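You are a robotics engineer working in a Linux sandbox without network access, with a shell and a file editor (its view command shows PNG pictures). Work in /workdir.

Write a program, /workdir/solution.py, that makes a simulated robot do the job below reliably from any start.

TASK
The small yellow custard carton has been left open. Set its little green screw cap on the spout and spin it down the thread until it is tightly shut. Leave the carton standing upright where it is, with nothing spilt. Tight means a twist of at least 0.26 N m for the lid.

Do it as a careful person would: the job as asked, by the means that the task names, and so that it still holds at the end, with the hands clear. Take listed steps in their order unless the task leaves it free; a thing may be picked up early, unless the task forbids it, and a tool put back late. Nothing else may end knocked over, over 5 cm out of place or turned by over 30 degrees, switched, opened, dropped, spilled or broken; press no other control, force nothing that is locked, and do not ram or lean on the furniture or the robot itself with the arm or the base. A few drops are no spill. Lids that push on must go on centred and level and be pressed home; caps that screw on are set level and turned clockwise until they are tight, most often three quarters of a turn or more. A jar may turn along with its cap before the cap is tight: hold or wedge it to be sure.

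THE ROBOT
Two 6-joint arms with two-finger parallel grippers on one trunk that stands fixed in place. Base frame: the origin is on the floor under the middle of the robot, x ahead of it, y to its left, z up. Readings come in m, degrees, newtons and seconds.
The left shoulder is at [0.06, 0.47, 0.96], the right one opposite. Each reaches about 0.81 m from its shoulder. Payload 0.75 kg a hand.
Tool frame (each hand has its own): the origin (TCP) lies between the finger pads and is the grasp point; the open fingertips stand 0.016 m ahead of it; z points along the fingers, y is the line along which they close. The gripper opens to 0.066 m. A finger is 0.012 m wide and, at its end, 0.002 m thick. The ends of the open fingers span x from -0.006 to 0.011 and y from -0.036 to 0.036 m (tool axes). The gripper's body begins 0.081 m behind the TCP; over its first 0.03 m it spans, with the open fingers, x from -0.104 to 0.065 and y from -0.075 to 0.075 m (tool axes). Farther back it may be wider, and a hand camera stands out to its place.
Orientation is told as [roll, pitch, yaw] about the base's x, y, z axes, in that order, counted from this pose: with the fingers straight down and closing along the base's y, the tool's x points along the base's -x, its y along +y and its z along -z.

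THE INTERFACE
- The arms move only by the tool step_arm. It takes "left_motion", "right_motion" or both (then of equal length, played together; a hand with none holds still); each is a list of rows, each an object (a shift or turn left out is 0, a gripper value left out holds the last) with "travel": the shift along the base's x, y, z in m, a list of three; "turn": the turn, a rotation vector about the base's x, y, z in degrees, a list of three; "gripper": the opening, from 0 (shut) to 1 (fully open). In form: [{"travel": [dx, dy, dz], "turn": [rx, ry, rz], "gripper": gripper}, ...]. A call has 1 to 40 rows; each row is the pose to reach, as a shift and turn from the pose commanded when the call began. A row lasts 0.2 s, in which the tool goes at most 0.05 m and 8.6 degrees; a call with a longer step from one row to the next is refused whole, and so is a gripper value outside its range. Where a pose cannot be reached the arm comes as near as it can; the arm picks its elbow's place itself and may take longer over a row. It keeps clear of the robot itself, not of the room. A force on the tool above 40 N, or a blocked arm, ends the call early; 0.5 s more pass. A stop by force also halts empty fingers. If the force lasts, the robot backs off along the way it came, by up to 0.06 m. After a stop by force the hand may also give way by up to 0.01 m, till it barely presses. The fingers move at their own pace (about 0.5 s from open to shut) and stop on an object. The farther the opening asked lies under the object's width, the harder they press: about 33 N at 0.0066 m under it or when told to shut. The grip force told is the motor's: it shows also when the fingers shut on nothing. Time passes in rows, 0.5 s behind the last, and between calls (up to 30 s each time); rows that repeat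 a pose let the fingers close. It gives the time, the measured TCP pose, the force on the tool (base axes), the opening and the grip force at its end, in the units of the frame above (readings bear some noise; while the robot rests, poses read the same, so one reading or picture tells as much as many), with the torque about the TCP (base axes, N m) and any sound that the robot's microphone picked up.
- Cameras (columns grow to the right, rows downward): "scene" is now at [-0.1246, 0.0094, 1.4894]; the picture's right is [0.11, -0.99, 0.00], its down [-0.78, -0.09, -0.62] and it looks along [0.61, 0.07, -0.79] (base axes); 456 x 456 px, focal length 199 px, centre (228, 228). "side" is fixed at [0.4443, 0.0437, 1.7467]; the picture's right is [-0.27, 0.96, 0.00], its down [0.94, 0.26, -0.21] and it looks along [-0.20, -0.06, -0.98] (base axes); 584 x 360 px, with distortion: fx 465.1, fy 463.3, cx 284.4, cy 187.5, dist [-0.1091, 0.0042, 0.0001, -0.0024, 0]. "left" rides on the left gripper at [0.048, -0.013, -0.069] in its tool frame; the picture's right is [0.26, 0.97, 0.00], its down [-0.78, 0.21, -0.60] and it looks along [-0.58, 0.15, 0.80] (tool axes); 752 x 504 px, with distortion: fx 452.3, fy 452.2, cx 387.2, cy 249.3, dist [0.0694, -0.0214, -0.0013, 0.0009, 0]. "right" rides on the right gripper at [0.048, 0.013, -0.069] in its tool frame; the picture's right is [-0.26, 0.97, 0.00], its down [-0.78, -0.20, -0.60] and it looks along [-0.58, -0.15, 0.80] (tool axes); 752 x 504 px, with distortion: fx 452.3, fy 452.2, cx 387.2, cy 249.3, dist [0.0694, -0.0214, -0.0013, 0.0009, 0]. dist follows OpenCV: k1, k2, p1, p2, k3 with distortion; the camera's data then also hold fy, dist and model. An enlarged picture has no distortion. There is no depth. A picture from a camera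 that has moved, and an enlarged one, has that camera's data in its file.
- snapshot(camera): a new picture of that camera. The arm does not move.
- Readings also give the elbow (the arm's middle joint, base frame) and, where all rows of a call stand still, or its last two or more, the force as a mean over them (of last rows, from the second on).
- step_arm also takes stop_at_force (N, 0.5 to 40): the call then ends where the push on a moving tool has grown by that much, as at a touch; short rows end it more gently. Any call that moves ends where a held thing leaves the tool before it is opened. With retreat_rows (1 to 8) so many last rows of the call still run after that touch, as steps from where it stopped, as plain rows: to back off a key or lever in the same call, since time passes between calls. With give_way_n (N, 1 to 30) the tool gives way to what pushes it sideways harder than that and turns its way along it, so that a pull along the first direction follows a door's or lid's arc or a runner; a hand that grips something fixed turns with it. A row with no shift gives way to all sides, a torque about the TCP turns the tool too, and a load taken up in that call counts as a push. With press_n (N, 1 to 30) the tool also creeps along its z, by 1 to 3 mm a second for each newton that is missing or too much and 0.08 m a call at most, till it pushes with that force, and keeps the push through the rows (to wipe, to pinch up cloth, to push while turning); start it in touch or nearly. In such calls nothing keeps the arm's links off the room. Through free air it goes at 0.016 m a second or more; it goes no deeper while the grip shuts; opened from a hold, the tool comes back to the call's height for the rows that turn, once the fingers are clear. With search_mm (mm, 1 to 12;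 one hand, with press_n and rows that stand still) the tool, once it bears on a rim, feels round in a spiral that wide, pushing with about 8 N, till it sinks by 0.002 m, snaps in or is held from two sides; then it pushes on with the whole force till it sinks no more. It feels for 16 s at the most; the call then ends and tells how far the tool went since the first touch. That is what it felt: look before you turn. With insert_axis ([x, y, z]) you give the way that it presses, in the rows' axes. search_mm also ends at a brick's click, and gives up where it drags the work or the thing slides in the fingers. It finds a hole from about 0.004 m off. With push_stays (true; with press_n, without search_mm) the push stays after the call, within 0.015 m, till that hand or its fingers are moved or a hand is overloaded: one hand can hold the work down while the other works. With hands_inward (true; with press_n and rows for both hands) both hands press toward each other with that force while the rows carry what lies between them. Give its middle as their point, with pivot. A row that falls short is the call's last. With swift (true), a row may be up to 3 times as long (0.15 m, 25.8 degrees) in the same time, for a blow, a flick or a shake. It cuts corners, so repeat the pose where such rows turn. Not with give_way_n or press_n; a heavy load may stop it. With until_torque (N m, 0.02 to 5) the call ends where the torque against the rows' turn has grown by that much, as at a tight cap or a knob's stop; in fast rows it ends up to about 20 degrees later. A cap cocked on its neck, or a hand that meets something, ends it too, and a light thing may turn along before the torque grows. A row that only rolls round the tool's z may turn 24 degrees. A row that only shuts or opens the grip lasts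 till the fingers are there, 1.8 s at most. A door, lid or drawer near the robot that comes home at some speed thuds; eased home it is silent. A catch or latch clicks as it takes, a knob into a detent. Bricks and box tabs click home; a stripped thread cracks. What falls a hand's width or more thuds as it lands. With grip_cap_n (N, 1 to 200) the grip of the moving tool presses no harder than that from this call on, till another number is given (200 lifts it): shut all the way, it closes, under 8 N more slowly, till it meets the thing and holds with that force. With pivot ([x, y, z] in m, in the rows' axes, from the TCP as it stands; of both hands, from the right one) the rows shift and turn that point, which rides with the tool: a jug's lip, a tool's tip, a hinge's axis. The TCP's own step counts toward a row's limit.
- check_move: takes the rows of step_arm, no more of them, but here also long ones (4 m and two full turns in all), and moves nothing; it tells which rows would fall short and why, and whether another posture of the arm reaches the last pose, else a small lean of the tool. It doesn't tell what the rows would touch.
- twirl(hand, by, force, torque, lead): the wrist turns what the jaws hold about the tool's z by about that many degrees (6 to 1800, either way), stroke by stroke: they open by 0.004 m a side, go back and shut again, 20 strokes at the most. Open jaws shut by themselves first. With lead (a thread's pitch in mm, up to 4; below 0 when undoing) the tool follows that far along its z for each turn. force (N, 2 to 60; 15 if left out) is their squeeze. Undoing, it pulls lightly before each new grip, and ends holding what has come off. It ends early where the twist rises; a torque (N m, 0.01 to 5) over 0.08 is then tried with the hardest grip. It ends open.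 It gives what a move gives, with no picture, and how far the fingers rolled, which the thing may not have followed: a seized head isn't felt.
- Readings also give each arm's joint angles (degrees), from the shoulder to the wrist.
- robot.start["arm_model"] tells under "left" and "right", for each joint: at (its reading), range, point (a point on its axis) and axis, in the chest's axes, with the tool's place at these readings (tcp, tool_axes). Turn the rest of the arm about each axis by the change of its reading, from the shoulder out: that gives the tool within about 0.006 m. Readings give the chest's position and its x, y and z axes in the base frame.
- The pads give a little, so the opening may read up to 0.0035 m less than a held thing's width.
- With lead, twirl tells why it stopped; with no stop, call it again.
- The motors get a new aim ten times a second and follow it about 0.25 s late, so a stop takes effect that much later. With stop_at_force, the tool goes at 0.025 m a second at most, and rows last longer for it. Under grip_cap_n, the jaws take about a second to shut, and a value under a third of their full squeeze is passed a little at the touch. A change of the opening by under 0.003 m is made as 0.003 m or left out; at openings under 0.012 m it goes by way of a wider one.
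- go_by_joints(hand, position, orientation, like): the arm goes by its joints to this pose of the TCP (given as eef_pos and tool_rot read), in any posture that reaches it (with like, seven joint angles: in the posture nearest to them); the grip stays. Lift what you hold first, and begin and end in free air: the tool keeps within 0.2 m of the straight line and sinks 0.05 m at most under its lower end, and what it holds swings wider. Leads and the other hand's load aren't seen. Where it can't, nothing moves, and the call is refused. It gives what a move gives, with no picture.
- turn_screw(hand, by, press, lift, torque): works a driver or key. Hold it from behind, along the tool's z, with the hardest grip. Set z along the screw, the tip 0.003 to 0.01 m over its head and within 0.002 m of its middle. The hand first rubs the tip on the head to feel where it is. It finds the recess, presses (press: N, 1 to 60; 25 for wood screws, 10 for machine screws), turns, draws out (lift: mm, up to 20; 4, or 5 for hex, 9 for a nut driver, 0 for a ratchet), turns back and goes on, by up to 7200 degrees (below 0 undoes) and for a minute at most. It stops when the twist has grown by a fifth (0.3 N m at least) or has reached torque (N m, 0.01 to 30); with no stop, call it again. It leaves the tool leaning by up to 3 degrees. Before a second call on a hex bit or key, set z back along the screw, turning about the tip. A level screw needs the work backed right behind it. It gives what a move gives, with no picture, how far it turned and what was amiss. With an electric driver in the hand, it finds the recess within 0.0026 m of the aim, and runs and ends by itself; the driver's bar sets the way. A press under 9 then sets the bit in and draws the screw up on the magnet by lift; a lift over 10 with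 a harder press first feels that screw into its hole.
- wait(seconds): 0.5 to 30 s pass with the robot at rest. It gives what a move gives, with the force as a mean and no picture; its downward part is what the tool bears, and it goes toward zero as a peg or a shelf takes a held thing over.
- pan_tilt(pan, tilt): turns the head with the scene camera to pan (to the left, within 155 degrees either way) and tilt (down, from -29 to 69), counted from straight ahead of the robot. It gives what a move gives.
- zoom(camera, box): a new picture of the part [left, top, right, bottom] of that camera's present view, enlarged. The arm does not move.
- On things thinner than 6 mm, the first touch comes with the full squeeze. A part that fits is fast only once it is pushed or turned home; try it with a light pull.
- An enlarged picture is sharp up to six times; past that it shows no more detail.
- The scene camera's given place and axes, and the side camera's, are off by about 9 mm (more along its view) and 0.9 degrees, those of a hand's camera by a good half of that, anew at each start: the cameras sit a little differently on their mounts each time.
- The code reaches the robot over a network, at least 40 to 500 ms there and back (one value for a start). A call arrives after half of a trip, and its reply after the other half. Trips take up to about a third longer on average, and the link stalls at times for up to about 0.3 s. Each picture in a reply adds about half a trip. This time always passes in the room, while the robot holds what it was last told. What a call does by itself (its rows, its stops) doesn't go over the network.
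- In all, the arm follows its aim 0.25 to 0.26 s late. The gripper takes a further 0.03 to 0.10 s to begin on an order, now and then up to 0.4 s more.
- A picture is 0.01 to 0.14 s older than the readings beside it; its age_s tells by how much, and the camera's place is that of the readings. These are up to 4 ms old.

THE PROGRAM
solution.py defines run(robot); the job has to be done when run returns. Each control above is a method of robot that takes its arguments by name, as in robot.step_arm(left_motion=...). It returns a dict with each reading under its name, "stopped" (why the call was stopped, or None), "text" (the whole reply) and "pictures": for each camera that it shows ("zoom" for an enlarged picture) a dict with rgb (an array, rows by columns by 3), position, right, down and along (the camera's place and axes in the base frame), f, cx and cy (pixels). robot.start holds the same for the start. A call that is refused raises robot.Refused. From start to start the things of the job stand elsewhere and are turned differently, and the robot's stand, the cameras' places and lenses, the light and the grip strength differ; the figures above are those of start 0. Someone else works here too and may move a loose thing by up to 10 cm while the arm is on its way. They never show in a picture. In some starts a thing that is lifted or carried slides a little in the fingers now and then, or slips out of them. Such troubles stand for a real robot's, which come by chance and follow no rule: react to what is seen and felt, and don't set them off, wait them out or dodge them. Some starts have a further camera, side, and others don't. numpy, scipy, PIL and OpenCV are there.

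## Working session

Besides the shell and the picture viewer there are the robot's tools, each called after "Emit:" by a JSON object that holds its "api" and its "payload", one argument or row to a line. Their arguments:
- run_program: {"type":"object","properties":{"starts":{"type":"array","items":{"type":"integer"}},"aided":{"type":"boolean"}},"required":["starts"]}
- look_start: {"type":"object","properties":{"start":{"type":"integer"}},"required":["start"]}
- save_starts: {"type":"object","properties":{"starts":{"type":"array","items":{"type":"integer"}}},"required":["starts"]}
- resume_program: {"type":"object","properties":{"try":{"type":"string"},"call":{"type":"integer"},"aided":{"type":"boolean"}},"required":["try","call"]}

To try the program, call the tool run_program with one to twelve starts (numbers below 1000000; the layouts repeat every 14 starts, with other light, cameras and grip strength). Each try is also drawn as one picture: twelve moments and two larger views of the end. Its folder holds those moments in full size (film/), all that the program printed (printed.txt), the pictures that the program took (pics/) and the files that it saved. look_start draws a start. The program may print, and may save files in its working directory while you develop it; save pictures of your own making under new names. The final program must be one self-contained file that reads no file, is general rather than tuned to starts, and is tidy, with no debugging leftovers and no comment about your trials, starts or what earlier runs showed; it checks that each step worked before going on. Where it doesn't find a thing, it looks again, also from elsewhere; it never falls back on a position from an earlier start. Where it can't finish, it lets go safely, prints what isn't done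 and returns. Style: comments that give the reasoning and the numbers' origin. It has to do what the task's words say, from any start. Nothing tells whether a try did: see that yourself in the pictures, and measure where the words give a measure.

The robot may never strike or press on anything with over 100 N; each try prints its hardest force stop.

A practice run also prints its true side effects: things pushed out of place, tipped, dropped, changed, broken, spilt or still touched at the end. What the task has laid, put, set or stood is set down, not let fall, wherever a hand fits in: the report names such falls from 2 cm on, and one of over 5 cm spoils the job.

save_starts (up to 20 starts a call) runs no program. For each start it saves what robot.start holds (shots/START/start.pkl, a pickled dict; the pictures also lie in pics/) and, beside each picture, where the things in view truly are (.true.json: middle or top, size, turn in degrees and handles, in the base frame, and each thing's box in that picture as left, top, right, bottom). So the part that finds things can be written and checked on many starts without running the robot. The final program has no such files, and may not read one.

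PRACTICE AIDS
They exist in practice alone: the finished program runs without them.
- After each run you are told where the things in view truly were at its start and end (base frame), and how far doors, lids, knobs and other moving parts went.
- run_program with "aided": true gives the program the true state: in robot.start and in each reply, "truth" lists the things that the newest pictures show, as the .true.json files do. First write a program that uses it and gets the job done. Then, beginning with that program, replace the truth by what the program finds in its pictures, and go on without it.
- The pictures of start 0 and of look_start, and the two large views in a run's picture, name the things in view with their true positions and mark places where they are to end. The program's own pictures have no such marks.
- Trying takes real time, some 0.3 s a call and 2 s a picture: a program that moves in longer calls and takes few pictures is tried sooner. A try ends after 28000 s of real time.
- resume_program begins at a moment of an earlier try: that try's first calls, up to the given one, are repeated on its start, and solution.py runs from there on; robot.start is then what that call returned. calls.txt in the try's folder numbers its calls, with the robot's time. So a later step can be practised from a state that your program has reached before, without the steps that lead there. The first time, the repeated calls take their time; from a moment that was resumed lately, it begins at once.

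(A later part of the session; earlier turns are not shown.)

```bash
cd /workdir && cat src/1_see.py
```

```text
"""Screw the green cap onto the open custard carton.

The head camera finds carton and cap. One hand sets the cap on the spout under its own
camera and screws it down in strokes, while the other holds the carton against the twist.
The spout lies beyond the reach of an upright tool, so the turning hand leans, and each
stroke is an arc of the whole hand about the spout.

Lengths are in metres and angles in degrees, unless a name says otherwise.
"""
from collections import namedtuple
from contextlib import suppress

import cv2
import numpy as np
from scipy.ndimage import map_coordinates
from scipy.spatial.transform import Rotation


class Trouble(Exception):
    """A step did not work out."""


# ---------------------------------------------------------------- geometry

UP = np.array([0.0, 0.0, 1.0])
FINGERS_DOWN = np.diag([-1.0, 1.0, -1.0])  # the tool's axes when it reads [0, 0, 0]
norm = np.linalg.norm


def unit(v):
    return np.asarray(v, float) / norm(v)


def level(heading):
    """The level direction with this heading."""
    return np.array([np.cos(np.radians(heading)), np.sin(np.radians(heading)), 0.0])


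def heading_of(v):
    return np.degrees(np.arctan2(v[1], v[0]))


def wrap(angle, period=360):
    return (angle + period / 2) % period - period / 2


def turn(vector):
    return cv2.Rodrigues(np.radians(vector))[0]


def turn_vector(R):
    return Rotation.from_matrix(R).as_rotvec(degrees=True)


def angle_between(a, b):
    return np.degrees(np.arctan2(norm(np.cross(a, b)), a @ b))


def swing(a, b):
    """The shortest turn that takes direction a to direction b."""
    axis = np.cross(a, b)
    return turn(axis / max(norm(axis), 1e-12) * angle_between(a, b))


def upright(axis=UP, yaw=0.0):
    """The axes (columns) of a thing that stands along axis and is turned by yaw."""
    return swing(UP, axis) @ turn(yaw * UP)


def orient(heading, lean, axis=UP):
    """Tool axes with the fingers leaning from straight down toward heading.

    They close level, and the camera hangs on the low side, from where it sees under the cap.
    """
    return upright(axis, heading) @ turn([0.0, -lean, 0.0]) @ FINGERS_DOWN


# ---------------------------------------------------------------- shapes
# All sizes were measured in enlarged hand-camera pictures. An outline is a list of marks on
# the edges that an eye (given in the thing's own axes) sees: point, tangent, kind of edge.
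# The tangents run anticlockwise round the dark, green or yellow side of their edge.

DARK, GREEN, YELLOW, SHARP = range(4)
# Mixes of red, green and blue that rise from a dark or a green side to whatever lies behind it.
MIXES = np.array([[0.33, 0.33, 0.33], [1, -0.5, 0]], np.float32)

# Height and radius along the cap's wall and rounded shoulder, from its lower rim.
CAP_PROFILE = np.array([(0.0, 0.01354), (0.00799, 0.01338), (0.00922, 0.01323),
                        (0.01021, 0.01279), (0.01079, 0.01216), (0.01089, 0.01174)])
CAP_RADIUS, CAP_HEIGHT = CAP_PROFILE[0, 1], CAP_PROFILE[-1, 0]
# Spout and carton are told from the middle of the spout's rim.
BORE, RIM, NECK_FOOT, NECK_HEIGHT = 0.00958, 0.0110, 0.01069, 0.01004
FLANGE, FLANGE_THICKNESS = 0.01629, 0.00106
CARTON_HEIGHT = 0.133
CARTON_HALF = np.array([0.0355, 0.022, 0.061])
CARTON_MIDDLE = (CARTON_HALF[2] - CARTON_HEIGHT) * UP
# How far the cap's rim lies under the spout's: set on the thread, and screwed down.
SEATED, DOWN = 0.0046, 0.0074
PITCH = 0.004
# The middle of the fingertips' edge in tool axes, and half its length.
TIP, TIP_HALF = np.array([0.003, 0.0, 0.016]), 0.005
# A finger's span in x, and in y from its pad, at two places along z; 0.5 mm is added all round.
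FINGER_HULL = (((-0.0025, 0.0085), (-0.0005, 0.002), 0.0165), ((-0.013, 0.015), (0.002, 0.0155), -0.016))

CIRCLE = np.array([level(a) for a in range(0, 360, 6)])
AROUND = np.cross(UP, CIRCLE)


def marks(points, tangents, kind):
    return np.c_[points, np.broadcast_to(tangents, np.shape(points)), np.full(len(points), kind)]


def in_sight(eye, outline, radius, low, high):
    """The marks that a cylinder about the z axis does not hide."""
    points = outline[:, :3]
    rays = (eye - points) / norm(eye - points, axis=1)[:, None]
    way = points[:, None] + np.linspace(0.001, 0.05, 50)[:, None] * rays[:, None]
    inside = (norm(way[..., :2], axis=2) < radius) & (way[..., 2] > low) & (way[..., 2] < high)
    return outline[~inside.any(1)]


def flanks(eye, radius, low, high, kind):
    """The two straight edges of a cylinder about the z axis."""
    half = np.degrees(np.arccos(min(1.0, radius / norm(eye[:2]))))
    heights = np.outer(np.linspace(low, high, 6), UP)
    return np.concatenate([marks(radius * level(heading_of(eye) + side * half) + heights,
                                 side * UP, kind) for side in (1, -1)])


def cap_outline(eye):
    """The lower rim on the near side, and on the far side where the sight grazes the shoulder."""
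    wall = CAP_PROFILE[:, 1, None] * CIRCLE[:, None] + np.outer(CAP_PROFILE[:, 0], UP)
    outward = ((eye - wall) * CIRCLE[:, None]).sum(2)
    grazed = np.arctan2(eye[2] - wall[..., 2], -outward).argmin(1)
    points = wall[np.arange(len(wall)), np.where(outward[:, 0] > 0, 0, grazed)]
    return np.r_[marks(points, AROUND, GREEN), flanks(eye, 0.01346, 0.0015, 0.008, GREEN)]


def spout_outline(eye):
    def ring(radius, height, kind=SHARP):
        return marks(radius * CIRCLE + height * UP, AROUND, kind)

    near = CIRCLE @ level(heading_of(eye))
    return np.r_[ring(BORE, 0, DARK), ring(RIM, 0), ring(NECK_FOOT, -NECK_HEIGHT)[near > 0.25],
                 in_sight(eye, ring(FLANGE, -NECK_HEIGHT), RIM + 0.001, -NECK_HEIGHT, 0.001),
                 ring(FLANGE, -NECK_HEIGHT - FLANGE_THICKNESS)[near > 0.6],
                 flanks(eye, (RIM + NECK_FOOT) / 2, 0.001 - NECK_HEIGHT, -0.001, SHARP)]


def capped_outline(depth):
    """The cap, and what shows of the spout when the cap sits that deep on it."""
    def outline(eye):
        spout = spout_outline(eye - depth * UP)
        spout[:, 2] += depth
        below = in_sight(eye, spout[spout[:, 2] < 0], CAP_RADIUS + 0.0003, 0, CAP_HEIGHT)
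        return np.r_[cap_outline(eye), below]
    return outline


def carton_outline(eye):
    faces = [side * axis for axis in np.eye(3) for side in (1, -1)]
    seen = [(eye - CARTON_MIDDLE - face * CARTON_HALF) @ face > 0 for face in faces]
    edges = []
    for face in np.array(faces)[seen]:
        for neighbour, both in zip(faces, seen):
            along = np.cross(face, neighbour)
            if along.any() and not (both and along.sum() < 0):
                seen_length = 2 * abs(along @ CARTON_HALF) * norm(np.cross(along, unit(eye)))
                steps = np.linspace(-0.92, 0.92, 2 + int(seen_length / 0.004))
                points = CARTON_MIDDLE + (face + neighbour + np.outer(steps, along)) * CARTON_HALF
                edges.append(marks(points, along, SHARP if both else YELLOW))
    return np.concatenate(edges)


def carton_part(drop):
    """The carton's edges down to this far under its top."""
    def outline(eye):
        edges = carton_outline(eye)
        return edges[edges[:, 2] > CARTON_MIDDLE[2] + CARTON_HALF[2] - drop]
    return outline


def finger_outline(gap):
    """The last 16 mm of both fingers, which flare from the tips' edge, in tool axes."""
    near, far = TIP + [TIP_HALF, gap / 2, 0], TIP + [-TIP_HALF, gap / 2, 0]
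    outer = near + [0, 0.00145, 0]
    lines = ((far + [-0.0053, 0.0013, -0.016], far), (far, near),
             (outer, outer + [0.0033, 0.0067, -0.016]))
    steps = np.linspace(0.15, 0.85, 10)
    outline = np.concatenate([marks((a + np.outer(steps, b - a)) * [1, side, 1],
                                    -side * unit(b - a) * [1, side, 1], DARK)
                              for side in (1, -1) for a, b in lines])
    return lambda eye: outline


# ---------------------------------------------------------------- seeing

class Fit(namedtuple('Fit', 'quality place axes')):
    """A thing's pose. Its quality is the share of the outline's marks that meet an edge."""

    @property
    def axis(self):
        return self.axes[:, 2]

    @property
    def yaw(self):
        return heading_of(self.axes[:, 0])


def quality_of(fit):
    return fit.quality


def slopes(image, blur):
    return np.gradient(cv2.GaussianBlur(image, (0, 0), blur), axis=(1, 0))


def yellowness(rgb):
    """Unlike wood, yellow holds nearly as much green as red, and hardly any blue."""
    r, g, b = np.moveaxis(cv2.GaussianBlur(rgb, (0, 0), 0.6), 2, 0)
    return (np.minimum(g, r) - 0.5 * r - b) / (g + 20)


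def edge_response(kind, gx, gy, nx, ny):
    """How well the edge (gx, gy) in a picture agrees with a mark whose normal is (nx, ny)."""
    if kind == SHARP:  # no side is known, so such edges are kept at twice their angle
        nx, ny = nx * nx - ny * ny, 2 * nx * ny
    return gx * nx + gy * ny - (0.6 if kind == SHARP else 1.0) * np.abs(gx * ny - gy * nx)


class View:
    """A picture without distortion, its camera, and the fitting of outlines to its edges."""

    def __init__(self, picture, shift=0.0):
        self.f, self.centre = float(picture['f']), np.array([picture['cx'], picture['cy']], float)
        self.eye = np.array(picture['position'], float) + shift
        self.axes = np.array([picture['right'], picture['down'], picture['along']], float)
        rgb = np.asarray(picture['rgb'])
        self.size = np.array(rgb.shape[1::-1])
        if picture.get('dist') is not None:
            lens, plain = (np.array([[self.f, 0, self.centre[0]], [0, fy, self.centre[1]], [0, 0, 1]])
                           for fy in (picture.get('fy', self.f), self.f))
            maps = cv2.initUndistortRectifyMap(lens, np.array(picture['dist'], float), None, plain,
                                               rgb.shape[1::-1], cv2.CV_32FC1)
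            rgb = cv2.remap(rgb, *maps, cv2.INTER_LINEAR, borderMode=cv2.BORDER_REPLICATE)
        self.rgb = rgb.astype(np.float32)
        self.hidden = np.zeros(rgb.shape[:2], np.uint8)
        self.shrunk = {}

        gx, gy = slopes(self.rgb, 1.2)
        light = cv2.blur(self.rgb.mean(2), (41, 41)) + 15
        self.edges = [(gx @ mix / light, gy @ mix / light) for mix in MIXES]
        self.edges.append(slopes(-yellowness(self.rgb), 1.0))
        # The glossy carton mirrors the white spout, but softly. A real edge is steeper when
        # looked at finely than widely; the median slope stands for the camera's grain.
        xx, yy, xy = (gx * gx).sum(2), (gy * gy).sum(2), (gx * gy).sum(2)
        fine = np.sqrt(xx + yy) + 1e-6
        wide = np.sqrt(sum((g * g).sum(2) for g in slopes(self.rgb, 3.5)))
        sharp = np.maximum(fine - 1.2 * wide, 0) / max(np.median(fine), 0.3)
        weight = 0.05 * sharp ** 2 / (sharp ** 2 + 2.25) * (1 + 0.02 * sharp) / fine ** 2
        self.edges.append((weight * (xx - yy), weight * 2 * xy))

    def project(self, points):
        seen = (points - self.eye) @ self.axes.T
        return self.centre + self.f * seen[..., :2] / np.maximum(seen[..., 2:], 1e-3)

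    def ray(self, pixel):
        return np.r_[(pixel - self.centre) / self.f, 1] @ self.axes

    def distance(self, point):
        return (point - self.eye) @ self.axes[2]

    def pixels_per_mm(self, point):
        return 1e-3 * self.f / max(self.distance(point), 0.02)

    def at_height(self, pixel, height):
        ray = self.ray(pixel)
        return self.eye + ray * (height - self.eye[2]) / min(ray[2], -1e-3)

    def hide(self, points):
        """Leave out the edges behind the convex thing that has these corners."""
        hull = cv2.convexHull(np.clip(self.project(points), -9999, 9999).astype(np.int32))
        cv2.fillConvexPoly(self.hidden, hull, 1)
        self.shrunk = {}

    def hide_cap(self, cap):
        hull = np.concatenate([(r + 0.0008) * CIRCLE + z * 1.07 * UP for z, r in CAP_PROFILE])
        self.hide(cap.place + hull @ cap.axes.T)

    def hide_fingers(self, place, axes, gap):
        corners = np.array([(x, gap / 2 + y, z) for xs, ys, z in FINGER_HULL for x in xs for y in ys])
        for side in (1, -1):
            self.hide(place + corners * [1, side, 1] @ axes.T)

    def lay_out(self, outline, place, axes):
        """An outline's marks, with their pixels and normals in the picture."""
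        found = outline((self.eye - place) @ axes)
        pixels = self.project(place + found[:, :3] @ axes.T)
        along = self.project(place + (found[:, :3] + 1e-4 * found[:, 3:6]) @ axes.T) - pixels
        along /= norm(along, axis=1)[:, None] + 1e-9
        return found, pixels, np.c_[-along[:, 1], along[:, 0]]

    def search(self, outline, guess, axes, reach, depth_reach, grain):
        """The best place within reach across, and depth_reach along, the line of sight.

        The picture is shrunk to pixels of about grain (mm); each mark then votes for all the
        shifts that put it on an edge. Votes level off, so one strong edge cannot win alone.
        """
        distance, scale = max(self.distance(guess), 0.02), self.pixels_per_mm(guess)
        shrink = min(1.0, 1 / (grain * scale))
        m = int(1e3 * reach * scale * shrink)
        pad = 2 * m + 2
        if (shrink, m) not in self.shrunk:
            self.shrunk[shrink, m] = [[np.pad(cv2.GaussianBlur(cv2.resize(
                g * (1 - self.hidden) / shrink, None, fx=shrink, fy=shrink,
                interpolation=cv2.INTER_AREA), (0, 0), 0.9), pad) for g in pair]
                for pair in self.edges]
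        best = Fit(-1.0, guess, axes)
        # Steps of 2 % in distance keep a thing's edges within about a shrunk pixel.
        steps = int(min(depth_reach / distance, 0.3) / 0.02)
        for farther in np.exp(0.02 * np.arange(-steps, steps + 1)):
            place = self.eye + (guess - self.eye) * farther
            found, pixels, normals = self.lay_out(outline, place, axes)
            votes = np.zeros((2 * m + 1, 2 * m + 1), np.float32)
            corners = np.round((pixels + 0.5) * shrink - 0.5).astype(int) + pad - m
            for (x, y), normal, kind in zip(corners, normals.astype(np.float32),
                                            found[:, 6].astype(int)):
                gx, gy = (g[y:y + 2 * m + 1, x:x + 2 * m + 1] for g in self.shrunk[shrink, m][kind])
                if min(x, y) >= 0 and gx.shape == votes.shape:
                    votes += 1 - 1 / (1 + np.maximum(edge_response(kind, gx, gy, *normal), 0) / 0.025)
            quality = votes.max() / len(found)
            if quality > best.quality:
                y, x = np.unravel_index(votes.argmax(), votes.shape)
                pixel_size = 1e-3 / shrink / self.pixels_per_mm(place + axes @ found[:, :3].mean(0))
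                best = Fit(quality, place + pixel_size * np.array([x - m, y - m]) @ self.axes[:2], axes)
        return best

    def nearest_edges(self, pixels, normals, kinds, width):
        """For each mark: the best edge within width (pixels), whether there is one, and
        whether the mark is in view at all."""
        offsets = np.arange(-width, width + 0.01, 0.5)
        across = pixels[:, None] + offsets[:, None] * normals[:, None]
        g = np.zeros(across.shape[:2])
        for kind in set(kinds.astype(int)):
            these = kinds == kind
            gx, gy = (map_coordinates(e, across[these].T[::-1], order=1).T for e in self.edges[kind])
            g[these] = edge_response(kind, gx, gy, normals[these, :1], normals[these, 1:])
        inner = g[:, 1:-1]
        peaks = (inner > g[:, :-2]) & (inner >= g[:, 2:]) & (inner > 0.012)
        i = (peaks * np.minimum(inner, 0.1) * (1 - 0.6 * np.abs(offsets[1:-1]) / width)).argmax(1) + 1
        before, top, after = (g[np.arange(len(g)), i + k] for k in (-1, 0, 1))
        offset = offsets[i] + 0.25 * (before - after) / np.minimum(before - 2 * top + after, -1e-6)
        shown = ((pixels > width + 3) & (pixels < self.size - width - 3)).all(1)
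        shown &= map_coordinates(self.hidden, pixels.T[::-1], order=0) == 0
        return pixels + offset[:, None] * normals, peaks.any(1) & shown, shown

    def refine(self, outline, place, axes, slack=5.0, widths=(1.2, 0.8, 0.5, 0.4)):
        """Fit a pose to the edges within ever narrower widths (mm) of the marks.

        slack tells by how many degrees the axes given may be off.
        """
        scale, turned = self.pixels_per_mm(place), np.zeros(3)
        for width in widths:
            found, pixels, normals = self.lay_out(outline, place, axes)
            edges, met, shown = self.nearest_edges(pixels, normals, found[:, 6],
                                                   max(2, round(width * scale)))
            # How far (mm) each mark misses its edge, and how that changes per mm and per degree.
            arms = found[:, :3] @ axes.T
            nudges = [*1e-3 * np.eye(3), *(np.cross(np.radians(axis), arms) for axis in np.eye(3))]
            rates = np.transpose([((self.project(place + arms + 0.01 * nudge) - pixels) * normals).sum(1)
                                  for nudge in nudges]) / 0.01 / scale
            first = misses = np.where(met, ((pixels - edges) * normals).sum(1) / scale, 0)
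            stiffness = np.repeat([0.01, width / 4 / slack], 3) ** 2
            for _ in range(10):  # least squares, in which stray edges count ever less
                weighted = rates.T * met / (1 + (misses / max(width / 5, 0.4 / scale)) ** 2)
                step = -np.linalg.solve(weighted @ rates + np.diag(stiffness),
                                        weighted @ first + stiffness * np.r_[0, 0, 0, turned])
                misses = first + rates @ step
            place, axes, turned = place + 1e-3 * step[:3], turn(step[3:]) @ axes, turned + step[3:]
        met &= np.abs(misses) < max(0.4 * width, 0.6 / scale)
        # Cap and spout are judged apart, so that a clear cap cannot vouch for the spout.
        parts = [part for part in (found[:, 6] == GREEN, found[:, 6] != GREEN) if part.any()]
        shares = [met[part].sum() / max(shown[part].sum(), 30) for part in parts]
        return Fit(np.prod(shares) ** (1 / len(shares)), place, axes)

    def locate(self, outline, guess, axis, reach, slack=5.0):
        """The pose of a small round thing within reach of guess."""
        rough = self.search(outline, guess, upright(axis), reach, reach, 0.4)
        # A tilt of a few degrees makes the search mistake the distance.
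        seeds = [self.eye + (rough.place - self.eye) * share for share in (0.92, 0.96, 1, 1.04, 1.08)]
        return max((self.refine(outline, seed, rough.axes, slack) for seed in [guess] + seeds),
                   key=quality_of)

    def locate_carton(self, part, guess, yaws, reach, axis=UP):
        """The carton's pose, sought by the part of it that is sure to be in the picture.

        Its walls bulge and its corners are round, hence the wide bands.
        """
        rough = max((self.search(part, guess, upright(axis, yaw), reach, reach, 1.6)
                     for yaw in yaws), key=quality_of)
        return self.refine(carton_outline, rough.place, rough.axes, 4.0, (5, 3.5, 2.5, 2.5))

    def locate_capped(self, guess, axis, reach):
        """The cap on the spout, and how deep it sits."""
        def refined(start, depth, *widths):
            return self.refine(capped_outline(depth), start.place, start.axes, 3.0, widths)

        cap = self.locate(cap_outline, guess, axis, reach, 2.0)
        fits = [(refined(cap, depth, 0.6, 0.4), depth) for depth in np.arange(0, DOWN + 0.001, 0.0005)]
        # In the shade the cap's rim may mislead, so it is also sought together with the flange.
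        fits += [(self.locate(capped_outline(depth), guess, axis, reach, 3.0), depth)
                 for depth in np.linspace(SEATED, DOWN, 5)]
        best, depth = max(fits, key=lambda fit: fit[0].quality)
        depths = depth + np.linspace(-0.0004, 0.0004, 9)
        qualities = np.array([refined(best, depth, 0.3).quality for depth in depths])
        depth = np.average(depths, weights=np.maximum(qualities - qualities.max() + 0.08, 0))
        return refined(best, depth, 0.3, 0.3), depth

    def carton_yaw(self, rim, axis):
        """The heading (0 to 180) of the carton's length, from its top's edges round the spout."""
        yaws, top = np.arange(0, 180, 3), carton_part(0.001)
        votes = np.array([self.search(top, rim, upright(axis, yaw), 0.001, 0, 0.8).quality
                          for yaw in yaws])
        offsets = wrap(yaws - yaws[votes.argmax()], 180)
        weights = np.maximum(votes - 0.7 * votes.max(), 0) * (np.abs(offsets) < 10) + 1e-12
        return yaws[votes.argmax()] + np.average(offsets, weights=weights)

    def patches(self, kind):
        """Green or yellow patches as (middle pixel, area in pixels), the largest first."""
        r, g, b = np.moveaxis(cv2.GaussianBlur(self.rgb, (0, 0), 0.6), 2, 0)
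        if kind == GREEN:
            mask = g - np.maximum(r, b) > 0.12 * (g + 15)
        else:
            mask = (yellowness(self.rgb) > 0.04) & (g > 40)
        mask = cv2.morphologyEx(mask.astype(np.uint8), cv2.MORPH_CLOSE, np.ones((5, 5), np.uint8))
        _, _, stats, _ = cv2.connectedComponentsWithStats(mask)
        found = [(s[:2] + (s[2:4] - 1) / 2, s[4]) for s in stats[1:] if s[4] >= 6]
        return sorted(found, key=lambda patch: -patch[1])
```

```bash
cd /workdir && cat src/2_arm.py src/3_plan.py
```

```text
# ---------------------------------------------------------------- arms

JOINTS = [0, 1, 3, 4, 5, 6]  # the third of the seven readings belongs to a fixed joint
UPPER_ARM, FOREARM, WRIST = 0.306, 0.300, 0.200  # link lengths in the arm model
# The joints are springs with dry friction. From the readings of slow free moves: the degrees
# that a joint trails its aim per N m, and the N m that friction takes forward and backward.
GIVE = np.radians([0.25, 0.45, 0.25, 1.4, 0.7, 0.0])
FRICTION = np.array([[0.43, 1.8, 1.5, 0.09, 0.33, 0.0], [0.43, 3.1, 2.0, 0.09, 0.33, 0.0]])
FULL_GAP = 0.066
# The pads slip round the cap at 0.017 N m for each newton of grip. So this grip is a clutch that
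# lets through 0.45 N m, and a grip of only 20 N still gives a third more than is asked for.
GRIP = 27
CLOSE_UP = np.array([400, 268])  # pixels of a hand's picture that hold the cap and the carton's top


def line(start, end, step, turn_step):
    """Poses from start (left out) to end, at most step and turn_step apart."""
    shift, turned = end[0] - start[0], turn_vector(end[1] @ start[1].T)
    count = int(np.ceil(max(norm(shift) / step, norm(turned) / turn_step, 1)))
    return [(start[0] + shift * s, turn(turned * s) @ start[1])
            for s in np.arange(1, count + 1) / count]


def box_about(pixel, size, whole):
    corner = np.clip(pixel - size / 2, 0, whole - size).astype(int)
    return [*corner.tolist(), *(corner + size).tolist()]


class Arm:
    """An arm with its camera. Its readings are some millimetres and degrees off, but camera
    and fingers are off alike, so what it sees from close by is where it has to go."""

    def __init__(self, robot, hand):
        self.robot, self.hand, self.side = robot, hand, 1 if hand == 'left' else -1
        model, chest = robot.start['arm_model'][hand], np.array(robot.start['chest position'])
        self.zero_angles = np.radians(model['at'])[JOINTS]
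        self.zero_place = chest + model['tcp']
        self.zero_axes = Rotation.from_matrix(np.transpose(model['tool_axes'])).as_matrix()
        self.pivots = chest + np.array(model['point'])[JOINTS]
        self.hinges = [unit(model['axis'][joint]) for joint in JOINTS]
        self.shoulder = self.pivots[1]
        self.other = self.mount = None
        self.lags = FRICTION * GIVE
        self.camera_error, self.calibration = np.zeros(3), 0.0
        self.sense(robot.start)
        self.aim = self.angles + self.efforts * GIVE

    @property
    def pose(self):
        return self.place, self.axes

    def forward(self, angles):
        """The tool's place and axes at these joint angles, and its Jacobian."""
        R, shift, hinges, pivots = np.eye(3), np.zeros(3), [], []
        for hinge, pivot, angle in zip(self.hinges, self.pivots, angles - self.zero_angles):
            hinges.append(R @ hinge)
            pivots.append(R @ pivot + shift)
            joint = turn(hinge * np.degrees(angle))
            shift, R = shift + R @ (pivot - joint @ pivot), R @ joint
        place = R @ self.zero_place + shift
        jacobian = np.c_[np.cross(hinges, place - np.array(pivots)), hinges].T
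        return place, R @ self.zero_axes, jacobian

    def inverse(self, place, axes, angles):
        for _ in range(50):
            at, R, jacobian = self.forward(angles)
            miss = np.r_[place - at, np.radians(turn_vector(axes @ R.T))]
            if np.abs(miss).max() < 1e-6:
                break
            step = np.linalg.solve(jacobian.T @ jacobian + 1e-6 * np.eye(6), jacobian.T @ miss)
            angles = angles + step * min(1, 0.3 / np.abs(step).max())
        return angles

    def sense(self, reply):
        def reading(name):
            return np.array(reply[f'{self.hand}_{name}'], float)

        self.place, self.gap = reading('eef_pos'), float(reading('finger_gap'))
        self.axes = Rotation.from_euler('xyz', reading('tool_rot'), degrees=True).as_matrix() @ FINGERS_DOWN
        self.angles = self.inverse(*self.pose, np.radians(reading('joint angles'))[JOINTS])
        # The force told comes from the arm's three motors and the torque from the wrist's three.
        jacobian, force = self.forward(self.angles)[2], reading('wrist_force')
        load = np.r_[force, np.cross(-WRIST * self.axes[:, 2], force)]
        self.torque = reading('wrist_torque')
        self.efforts = -np.r_[(jacobian.T @ load)[:3], (jacobian[3:].T @ self.torque)[3:]]

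    def call(self, control, aim=None, **arguments):
        """Run a control that moves this arm, and keep track of the joint angles it aims at."""
        reply = control(**arguments)
        self.sense(reply)
        self.other.sense(reply)
        felt = self.angles + self.efforts * GIVE
        self.aim = felt if aim is None or reply['stopped'] else aim + 0.4 * (felt - aim)
        if reply['stopped']:
            raise Trouble(f"the {self.hand} arm was stopped: {reply['stopped']}")

    def step(self, rows, aim=None, **options):
        self.call(self.robot.step_arm, aim, **{f'{self.hand}_motion': rows}, **options)

    def follow(self, path, opening=None, push=None, rest=1, **options):
        """Go through these poses, aiming each joint ahead by its friction and its share of push (N).

        Without a push, a joint that sticks keeps the effort that it has built up that way.
        """
        angles = goal = self.angles
        built_up, way = self.aim - self.angles, np.zeros(6)
        aims = [self.forward(self.aim)[:2]]
        for pose in path:
            angles = self.inverse(*pose, angles)
            moves = np.abs(angles - goal) > np.radians(0.06)  # about 0.5 mm at the tool
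            way, goal = np.where(moves, np.sign(angles - goal), way), np.where(moves, angles, goal)
            lag = np.where(way > 0, *self.lags)
            if push is None:
                lead = way * np.maximum(lag, way * built_up)
            else:
                lead = way * lag + GIVE * (self.forward(angles)[2][:3].T @ push)
            aims += line(aims[-1], self.forward(goal + lead)[:2], 0.045, 8.0)
        grip = {} if opening is None else {'gripper': opening}
        rows = [{'travel': (place - aims[0][0]).tolist(),
                 'turn': turn_vector(axes @ aims[0][1].T).tolist(), **grip}
                for place, axes in aims[1:] + aims[-1:] * rest]
        # Over a long way the model's small errors add up, and the felt aim is the better one.
        short = np.abs(goal - self.angles).max() < 0.1
        self.step(rows, goal + lead if short else None, **options)
        if short and push is None:  # friction varies with the load, so overshoots are learnt from
            overshoot = way * (self.angles - goal) * (lag > way * built_up)
            self.lags = np.clip(self.lags - 0.2 * overshoot * [way > 0, way < 0],
                                0.6 * FRICTION * GIVE, 1.3 * FRICTION * GIVE)

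    def move(self, place, axes, step=0.025, opening=None, push=None):
        path = line(self.pose, (place, axes), step, 5.0)
        for first in range(0, len(path), 28):
            self.follow(path[first:first + 28], opening, push)
        if norm(place - self.place) > 0.025 or norm(turn_vector(axes @ self.axes.T)) > 8:
            raise Trouble(f'the {self.hand} arm fell short of its goal')

    def settle(self, place, axes, tolerance, step=0.008):
        """Move, and go on correcting what friction leaves."""
        for _ in range(6):
            self.move(place, axes, step)
            if norm((place - self.place) * [1, 1, 0.75]) < tolerance:
                return

    def grip(self, opening, force=GRIP):
        """Work the fingers where the hand is, taking all strain out of the arm."""
        self.follow([self.pose], opening, rest=5, grip_cap_n=force)

    def press(self, direction):
        """Creep along direction, by 2 cm at the most, until the hand bears on something lightly."""
        self.step([{}] * 6, press_n=3, insert_axis=direction.tolist())

    def go_by_joints(self, place, axes):
        """Go to a pose for which the wrist may have to bend the other way, sparing the forearm
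        a half turn."""
        angles = wrap(np.degrees(self.inverse(place, axes, self.angles)))
        if abs(angles[3]) > 90:
            angles = wrap(angles * [1, 1, 1, 1, -1, 1] + [0, 0, 0, 180, 0, 180])
        orientation = Rotation.from_matrix(axes @ FINGERS_DOWN).as_euler('xyz', degrees=True)
        self.call(self.robot.go_by_joints, hand=self.hand, position=place.tolist(),
                  orientation=orientation.tolist(), like=np.insert(angles, 2, 0).tolist())

    def snapshot(self):
        picture = self.robot.snapshot(camera=self.hand)['pictures'][self.hand]
        view = View(picture, -self.axes @ self.camera_error)
        view.hide_fingers(*self.pose, self.gap)
        return view

    def look(self, point):
        """An enlarged view about this point."""
        pixel = self.mount.project((point - self.place) @ self.axes)
        box = box_about(pixel, CLOSE_UP, self.mount.size)
        view = View(self.robot.zoom(camera=self.hand, box=box)['pictures']['zoom'],
                    -self.axes @ self.camera_error)
        view.hide_fingers(*self.pose, self.gap)
        return view

    def calibrate(self):
        """Find how the camera really sits, from where it sees the open fingertips.
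        Of several calls, the one with the best fit counts."""
        view = View(self.robot.snapshot(camera=self.hand)['pictures'][self.hand])
        outline = finger_outline(self.gap)
        rough = view.search(outline, *self.pose, 0.02, 0.02, 0.4)
        fingers = view.refine(outline, rough.place, rough.axes, slack=0.5)
        if fingers.quality > self.calibration:
            self.calibration, self.mount = fingers.quality, view
            self.camera_error = (fingers.place + fingers.axes @ TIP - self.place) @ self.axes - TIP
            view.eye, view.axes = (view.eye - self.place) @ self.axes, view.axes @ self.axes


# ---------------------------------------------------------------- planning

COUNTER = 0.89  # height of the counter's top
RIM_HEIGHT = COUNTER + CARTON_HEIGHT
TRAVEL_HEIGHT = RIM_HEIGHT + 0.055  # here a leaning hand and its cap pass 3 cm over the spout
# Boxes (middle, half sizes, axes) to keep out of: the shelf overhead, the row of things under it.
FURNITURE = [(np.array([0.75, 0.0, 1.32]), np.array([0.2, 1.0, 0.1]), np.eye(3)),
             (np.array([0.82, 0.0, COUNTER]), np.array([0.2, 1.0, 0.085]), np.eye(3))]
# The hand as balls (x, y, z, radius): its rail, bracket, camera and wrist, and one finger.
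HAND_BALLS = np.array([(0, y, -0.092, 0.026) for y in (-0.052, -0.026, 0, 0.026, 0.052)]
                      + [(-0.045, 0, -0.105, 0.024), (-0.078, 0, -0.11, 0.032), (0.055, 0, -0.078, 0.032),
                         (0, 0, -0.14, 0.04), (0, 0, -0.2, 0.04)])
FINGER_BALLS = np.array([(0.003, 0.002, 0.01, 0.007), (0.002, 0.005, -0.004, 0.011),
                         (0, 0.009, -0.025, 0.016), (0, 0.015, -0.055, 0.024)])
CAP_OPENING = 0.7  # leaves 1 cm on either side of the cap
STANDOFF = 0.05  # from this far back the camera sees a thing that is 2 cm out of its place
HOVER = 0.012  # this far over their grasp, the fingertips clear the cap
# Room is the least margin that a pose leaves. AMPLE covers the head camera's error.
AMPLE, TIGHT_ROOM = 0.03, 0.012

Grasp = namedtuple('Grasp', 'room heading lean')
Stroke = namedtuple('Stroke', 'first last lean')


def standing(place, yaw=0.0):
    return Fit(1.0, np.asarray(place, float), upright(UP, yaw))


def backed_off(pose, distance=STANDOFF):
    return pose[0] - distance * pose[1][:, 2], pose[1]


def cap_grasp(cap, heading, lean, rise=0.0):
    """The tool's pose astride the cap, the fingertips' lowest corner 2 mm over its rim.

    The tips reach 4 mm past its axis, for on their very ends the cap slips at half the twist.
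    To rise, the hand backs off along the fingers, which keeps the cap in its picture.
    """
    axes, slant = orient(heading, lean, cap.axis), np.radians(lean)
    tip = upright(cap.axis) @ (0.004 * level(heading) + (0.002 + TIP_HALF * np.sin(slant)) * UP)
    return backed_off((cap.place + tip - axes @ TIP, axes), rise / np.cos(slant))


def carton_grasp(carton, heading, back=0.0):
    """The tool's pose astride the carton's width, all but level, 3 cm under its top.

    That is as high as the fingers fit under the other hand, and the camera clears the counter.
    Farther back the hand points down more, to see more of the carton.
    """
    place = upright(carton.axis) @ (-0.033 * UP - (0.024 + back) * level(heading))
    return carton.place + place, orient(heading, 88 - 110 * back, carton.axis)


def balls(pose, opening=CAP_OPENING):
    finger = FINGER_BALLS + [0, opening * FULL_GAP / 2, 0, 0]
    found = np.r_[HAND_BALLS, finger, finger * [1, -1, 1, 1]]
    return np.c_[pose[0] + found[:, :3] @ pose[1].T, found[:, 3]]


def room(arm, poses, carton=None, other_hand=None):
    """The least margin of these poses: to things, to the ends of reach, to a straight wrist."""
    boxes = list(FURNITURE)
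    if carton:
        boxes.append((carton.place + CARTON_MIDDLE, CARTON_HALF + [0.002, 0.002, 0.011], carton.axes))
    margins = []
    for place, axes in poses:
        out = place - WRIST * axes[:, 2] - arm.shoulder
        span = norm(out)
        cosine = (span ** 2 + FOREARM ** 2 - UPPER_ARM ** 2) / (2 * span * FOREARM)
        slope = np.arcsin(out[2] / span) - np.arccos(min(cosine, 1.0))
        bend = angle_between(np.cos(slope) * level(heading_of(out)) + np.sin(slope) * UP, axes[:, 2])
        # Within 2.5 cm of full stretch, or 8 degrees of a straight wrist, small moves get coarse.
        margins += [2 * (0.582 - span), span - 0.2, 0.002 * (bend - 6)]
        hand = balls((place, axes))
        for middle, half, box_axes in boxes:
            outside = np.maximum(np.abs((hand[:, :3] - middle) @ box_axes) - half, 0)
            margins.append((norm(outside, axis=1) - hand[:, 3]).min())
        if other_hand is not None:
            apart = norm(hand[:, None, :3] - other_hand[:, :3], axis=2)
            margins.append((apart - hand[:, 3:] - other_hand[:, 3]).min())
    return min(margins)


def headings(arm, place, step):
    """The headings from which an arm may come at a place, the straightest first."""
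    return heading_of(place - arm.shoulder) + np.array(sorted(range(-90, 91, step), key=abs))


def way_out(pose):
    """Poses along the way from a grasp back and up to the travelling height."""
    near = backed_off(pose)
    above = np.r_[near[0][:2], max(near[0][2], TRAVEL_HEIGHT)], near[1]
    return [pose, near] + line(near, above, 0.04, 90)


def plan_grasp(arm, cap, lean, carton=None):
    """The straightest way to hold the cap at this place that leaves ample room, or else the most."""
    best = Grasp(-1.0, 0.0, lean)
    for heading in headings(arm, cap.place, 10):
        found = min(room(arm, way_out(cap_grasp(cap, heading, lean)), carton), AMPLE)
        if found > best.room:
            best = Grasp(found, heading, lean)
        if found == AMPLE:
            break
    return best


def plan_carry(arms, cap, goal, carton):
    """The arm and grasp that take the cap to the goal with the most room, and that room.

    The cap keeps its lean in the fingers. Under 30 degrees the camera sees too little of its
    wall; over 45 the camera would touch the counter.
    """
    def obstacle(thing):
        return carton if thing.place[2] < RIM_HEIGHT - 0.03 else None

    plans = []
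    for arm in sorted(arms, key=lambda arm: norm(goal.place - arm.shoulder)):
        for lean in (35, 40, 30, 45):
            pick, put = (plan_grasp(arm, thing, lean, obstacle(thing)) for thing in (cap, goal))
            plans.append((min(pick.room, put.room), arm, pick))
            if plans[-1][0] == AMPLE:
                return plans[-1]
    return max(plans, key=lambda plan: plan[0])


def plan_stroke(arm, carton, other_hand=None):
    """The longest clockwise arc about the capped spout, up to 70 degrees, at a low lean."""
    cap = standing(carton.place - SEATED * UP)
    fan = np.sort(headings(arm, cap.place, 5))[::-1]
    best, best_score = None, 0.0
    for lean in (35, 45, 55, 65):
        rooms = [room(arm, way_out(cap_grasp(cap, heading, lean)), other_hand=other_hand)
                 for heading in fan]
        for first in range(len(fan)):
            for last in range(first + 6, min(first + 15, len(fan))):
                least = min(*rooms[first:last + 1], AMPLE)
                skew = abs(fan[first] + fan[last] - fan[0] - fan[-1]) / 2
                score = fan[first] - fan[last] + 1500 * least - 0.7 * (lean - 35) - 0.05 * skew
                if least >= TIGHT_ROOM and score > best_score:
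                    best, best_score = Stroke(fan[first], fan[last], lean), score
    return best


def plan_hold(holder, turner, carton):
    """The heading from which the holder can take the carton and leave room for strokes, or None.

    The fingers span only the carton's width; they square it up if it is 10 degrees askew.
    """
    straight = heading_of(carton.place - holder.shoulder)
    along = wrap(carton.yaw - straight, 180)
    for askew in (0, 5, 10):
        heading = straight + along - np.sign(along) * askew
        poses = [carton_grasp(carton, heading, back) for back in (0, 0.05, 0.11)]
        if room(holder, poses) >= TIGHT_ROOM:
            stroke = plan_stroke(turner, carton, balls(poses[0], 1.0))
            if stroke and stroke.first - stroke.last >= 45:
                return heading
    return None
```

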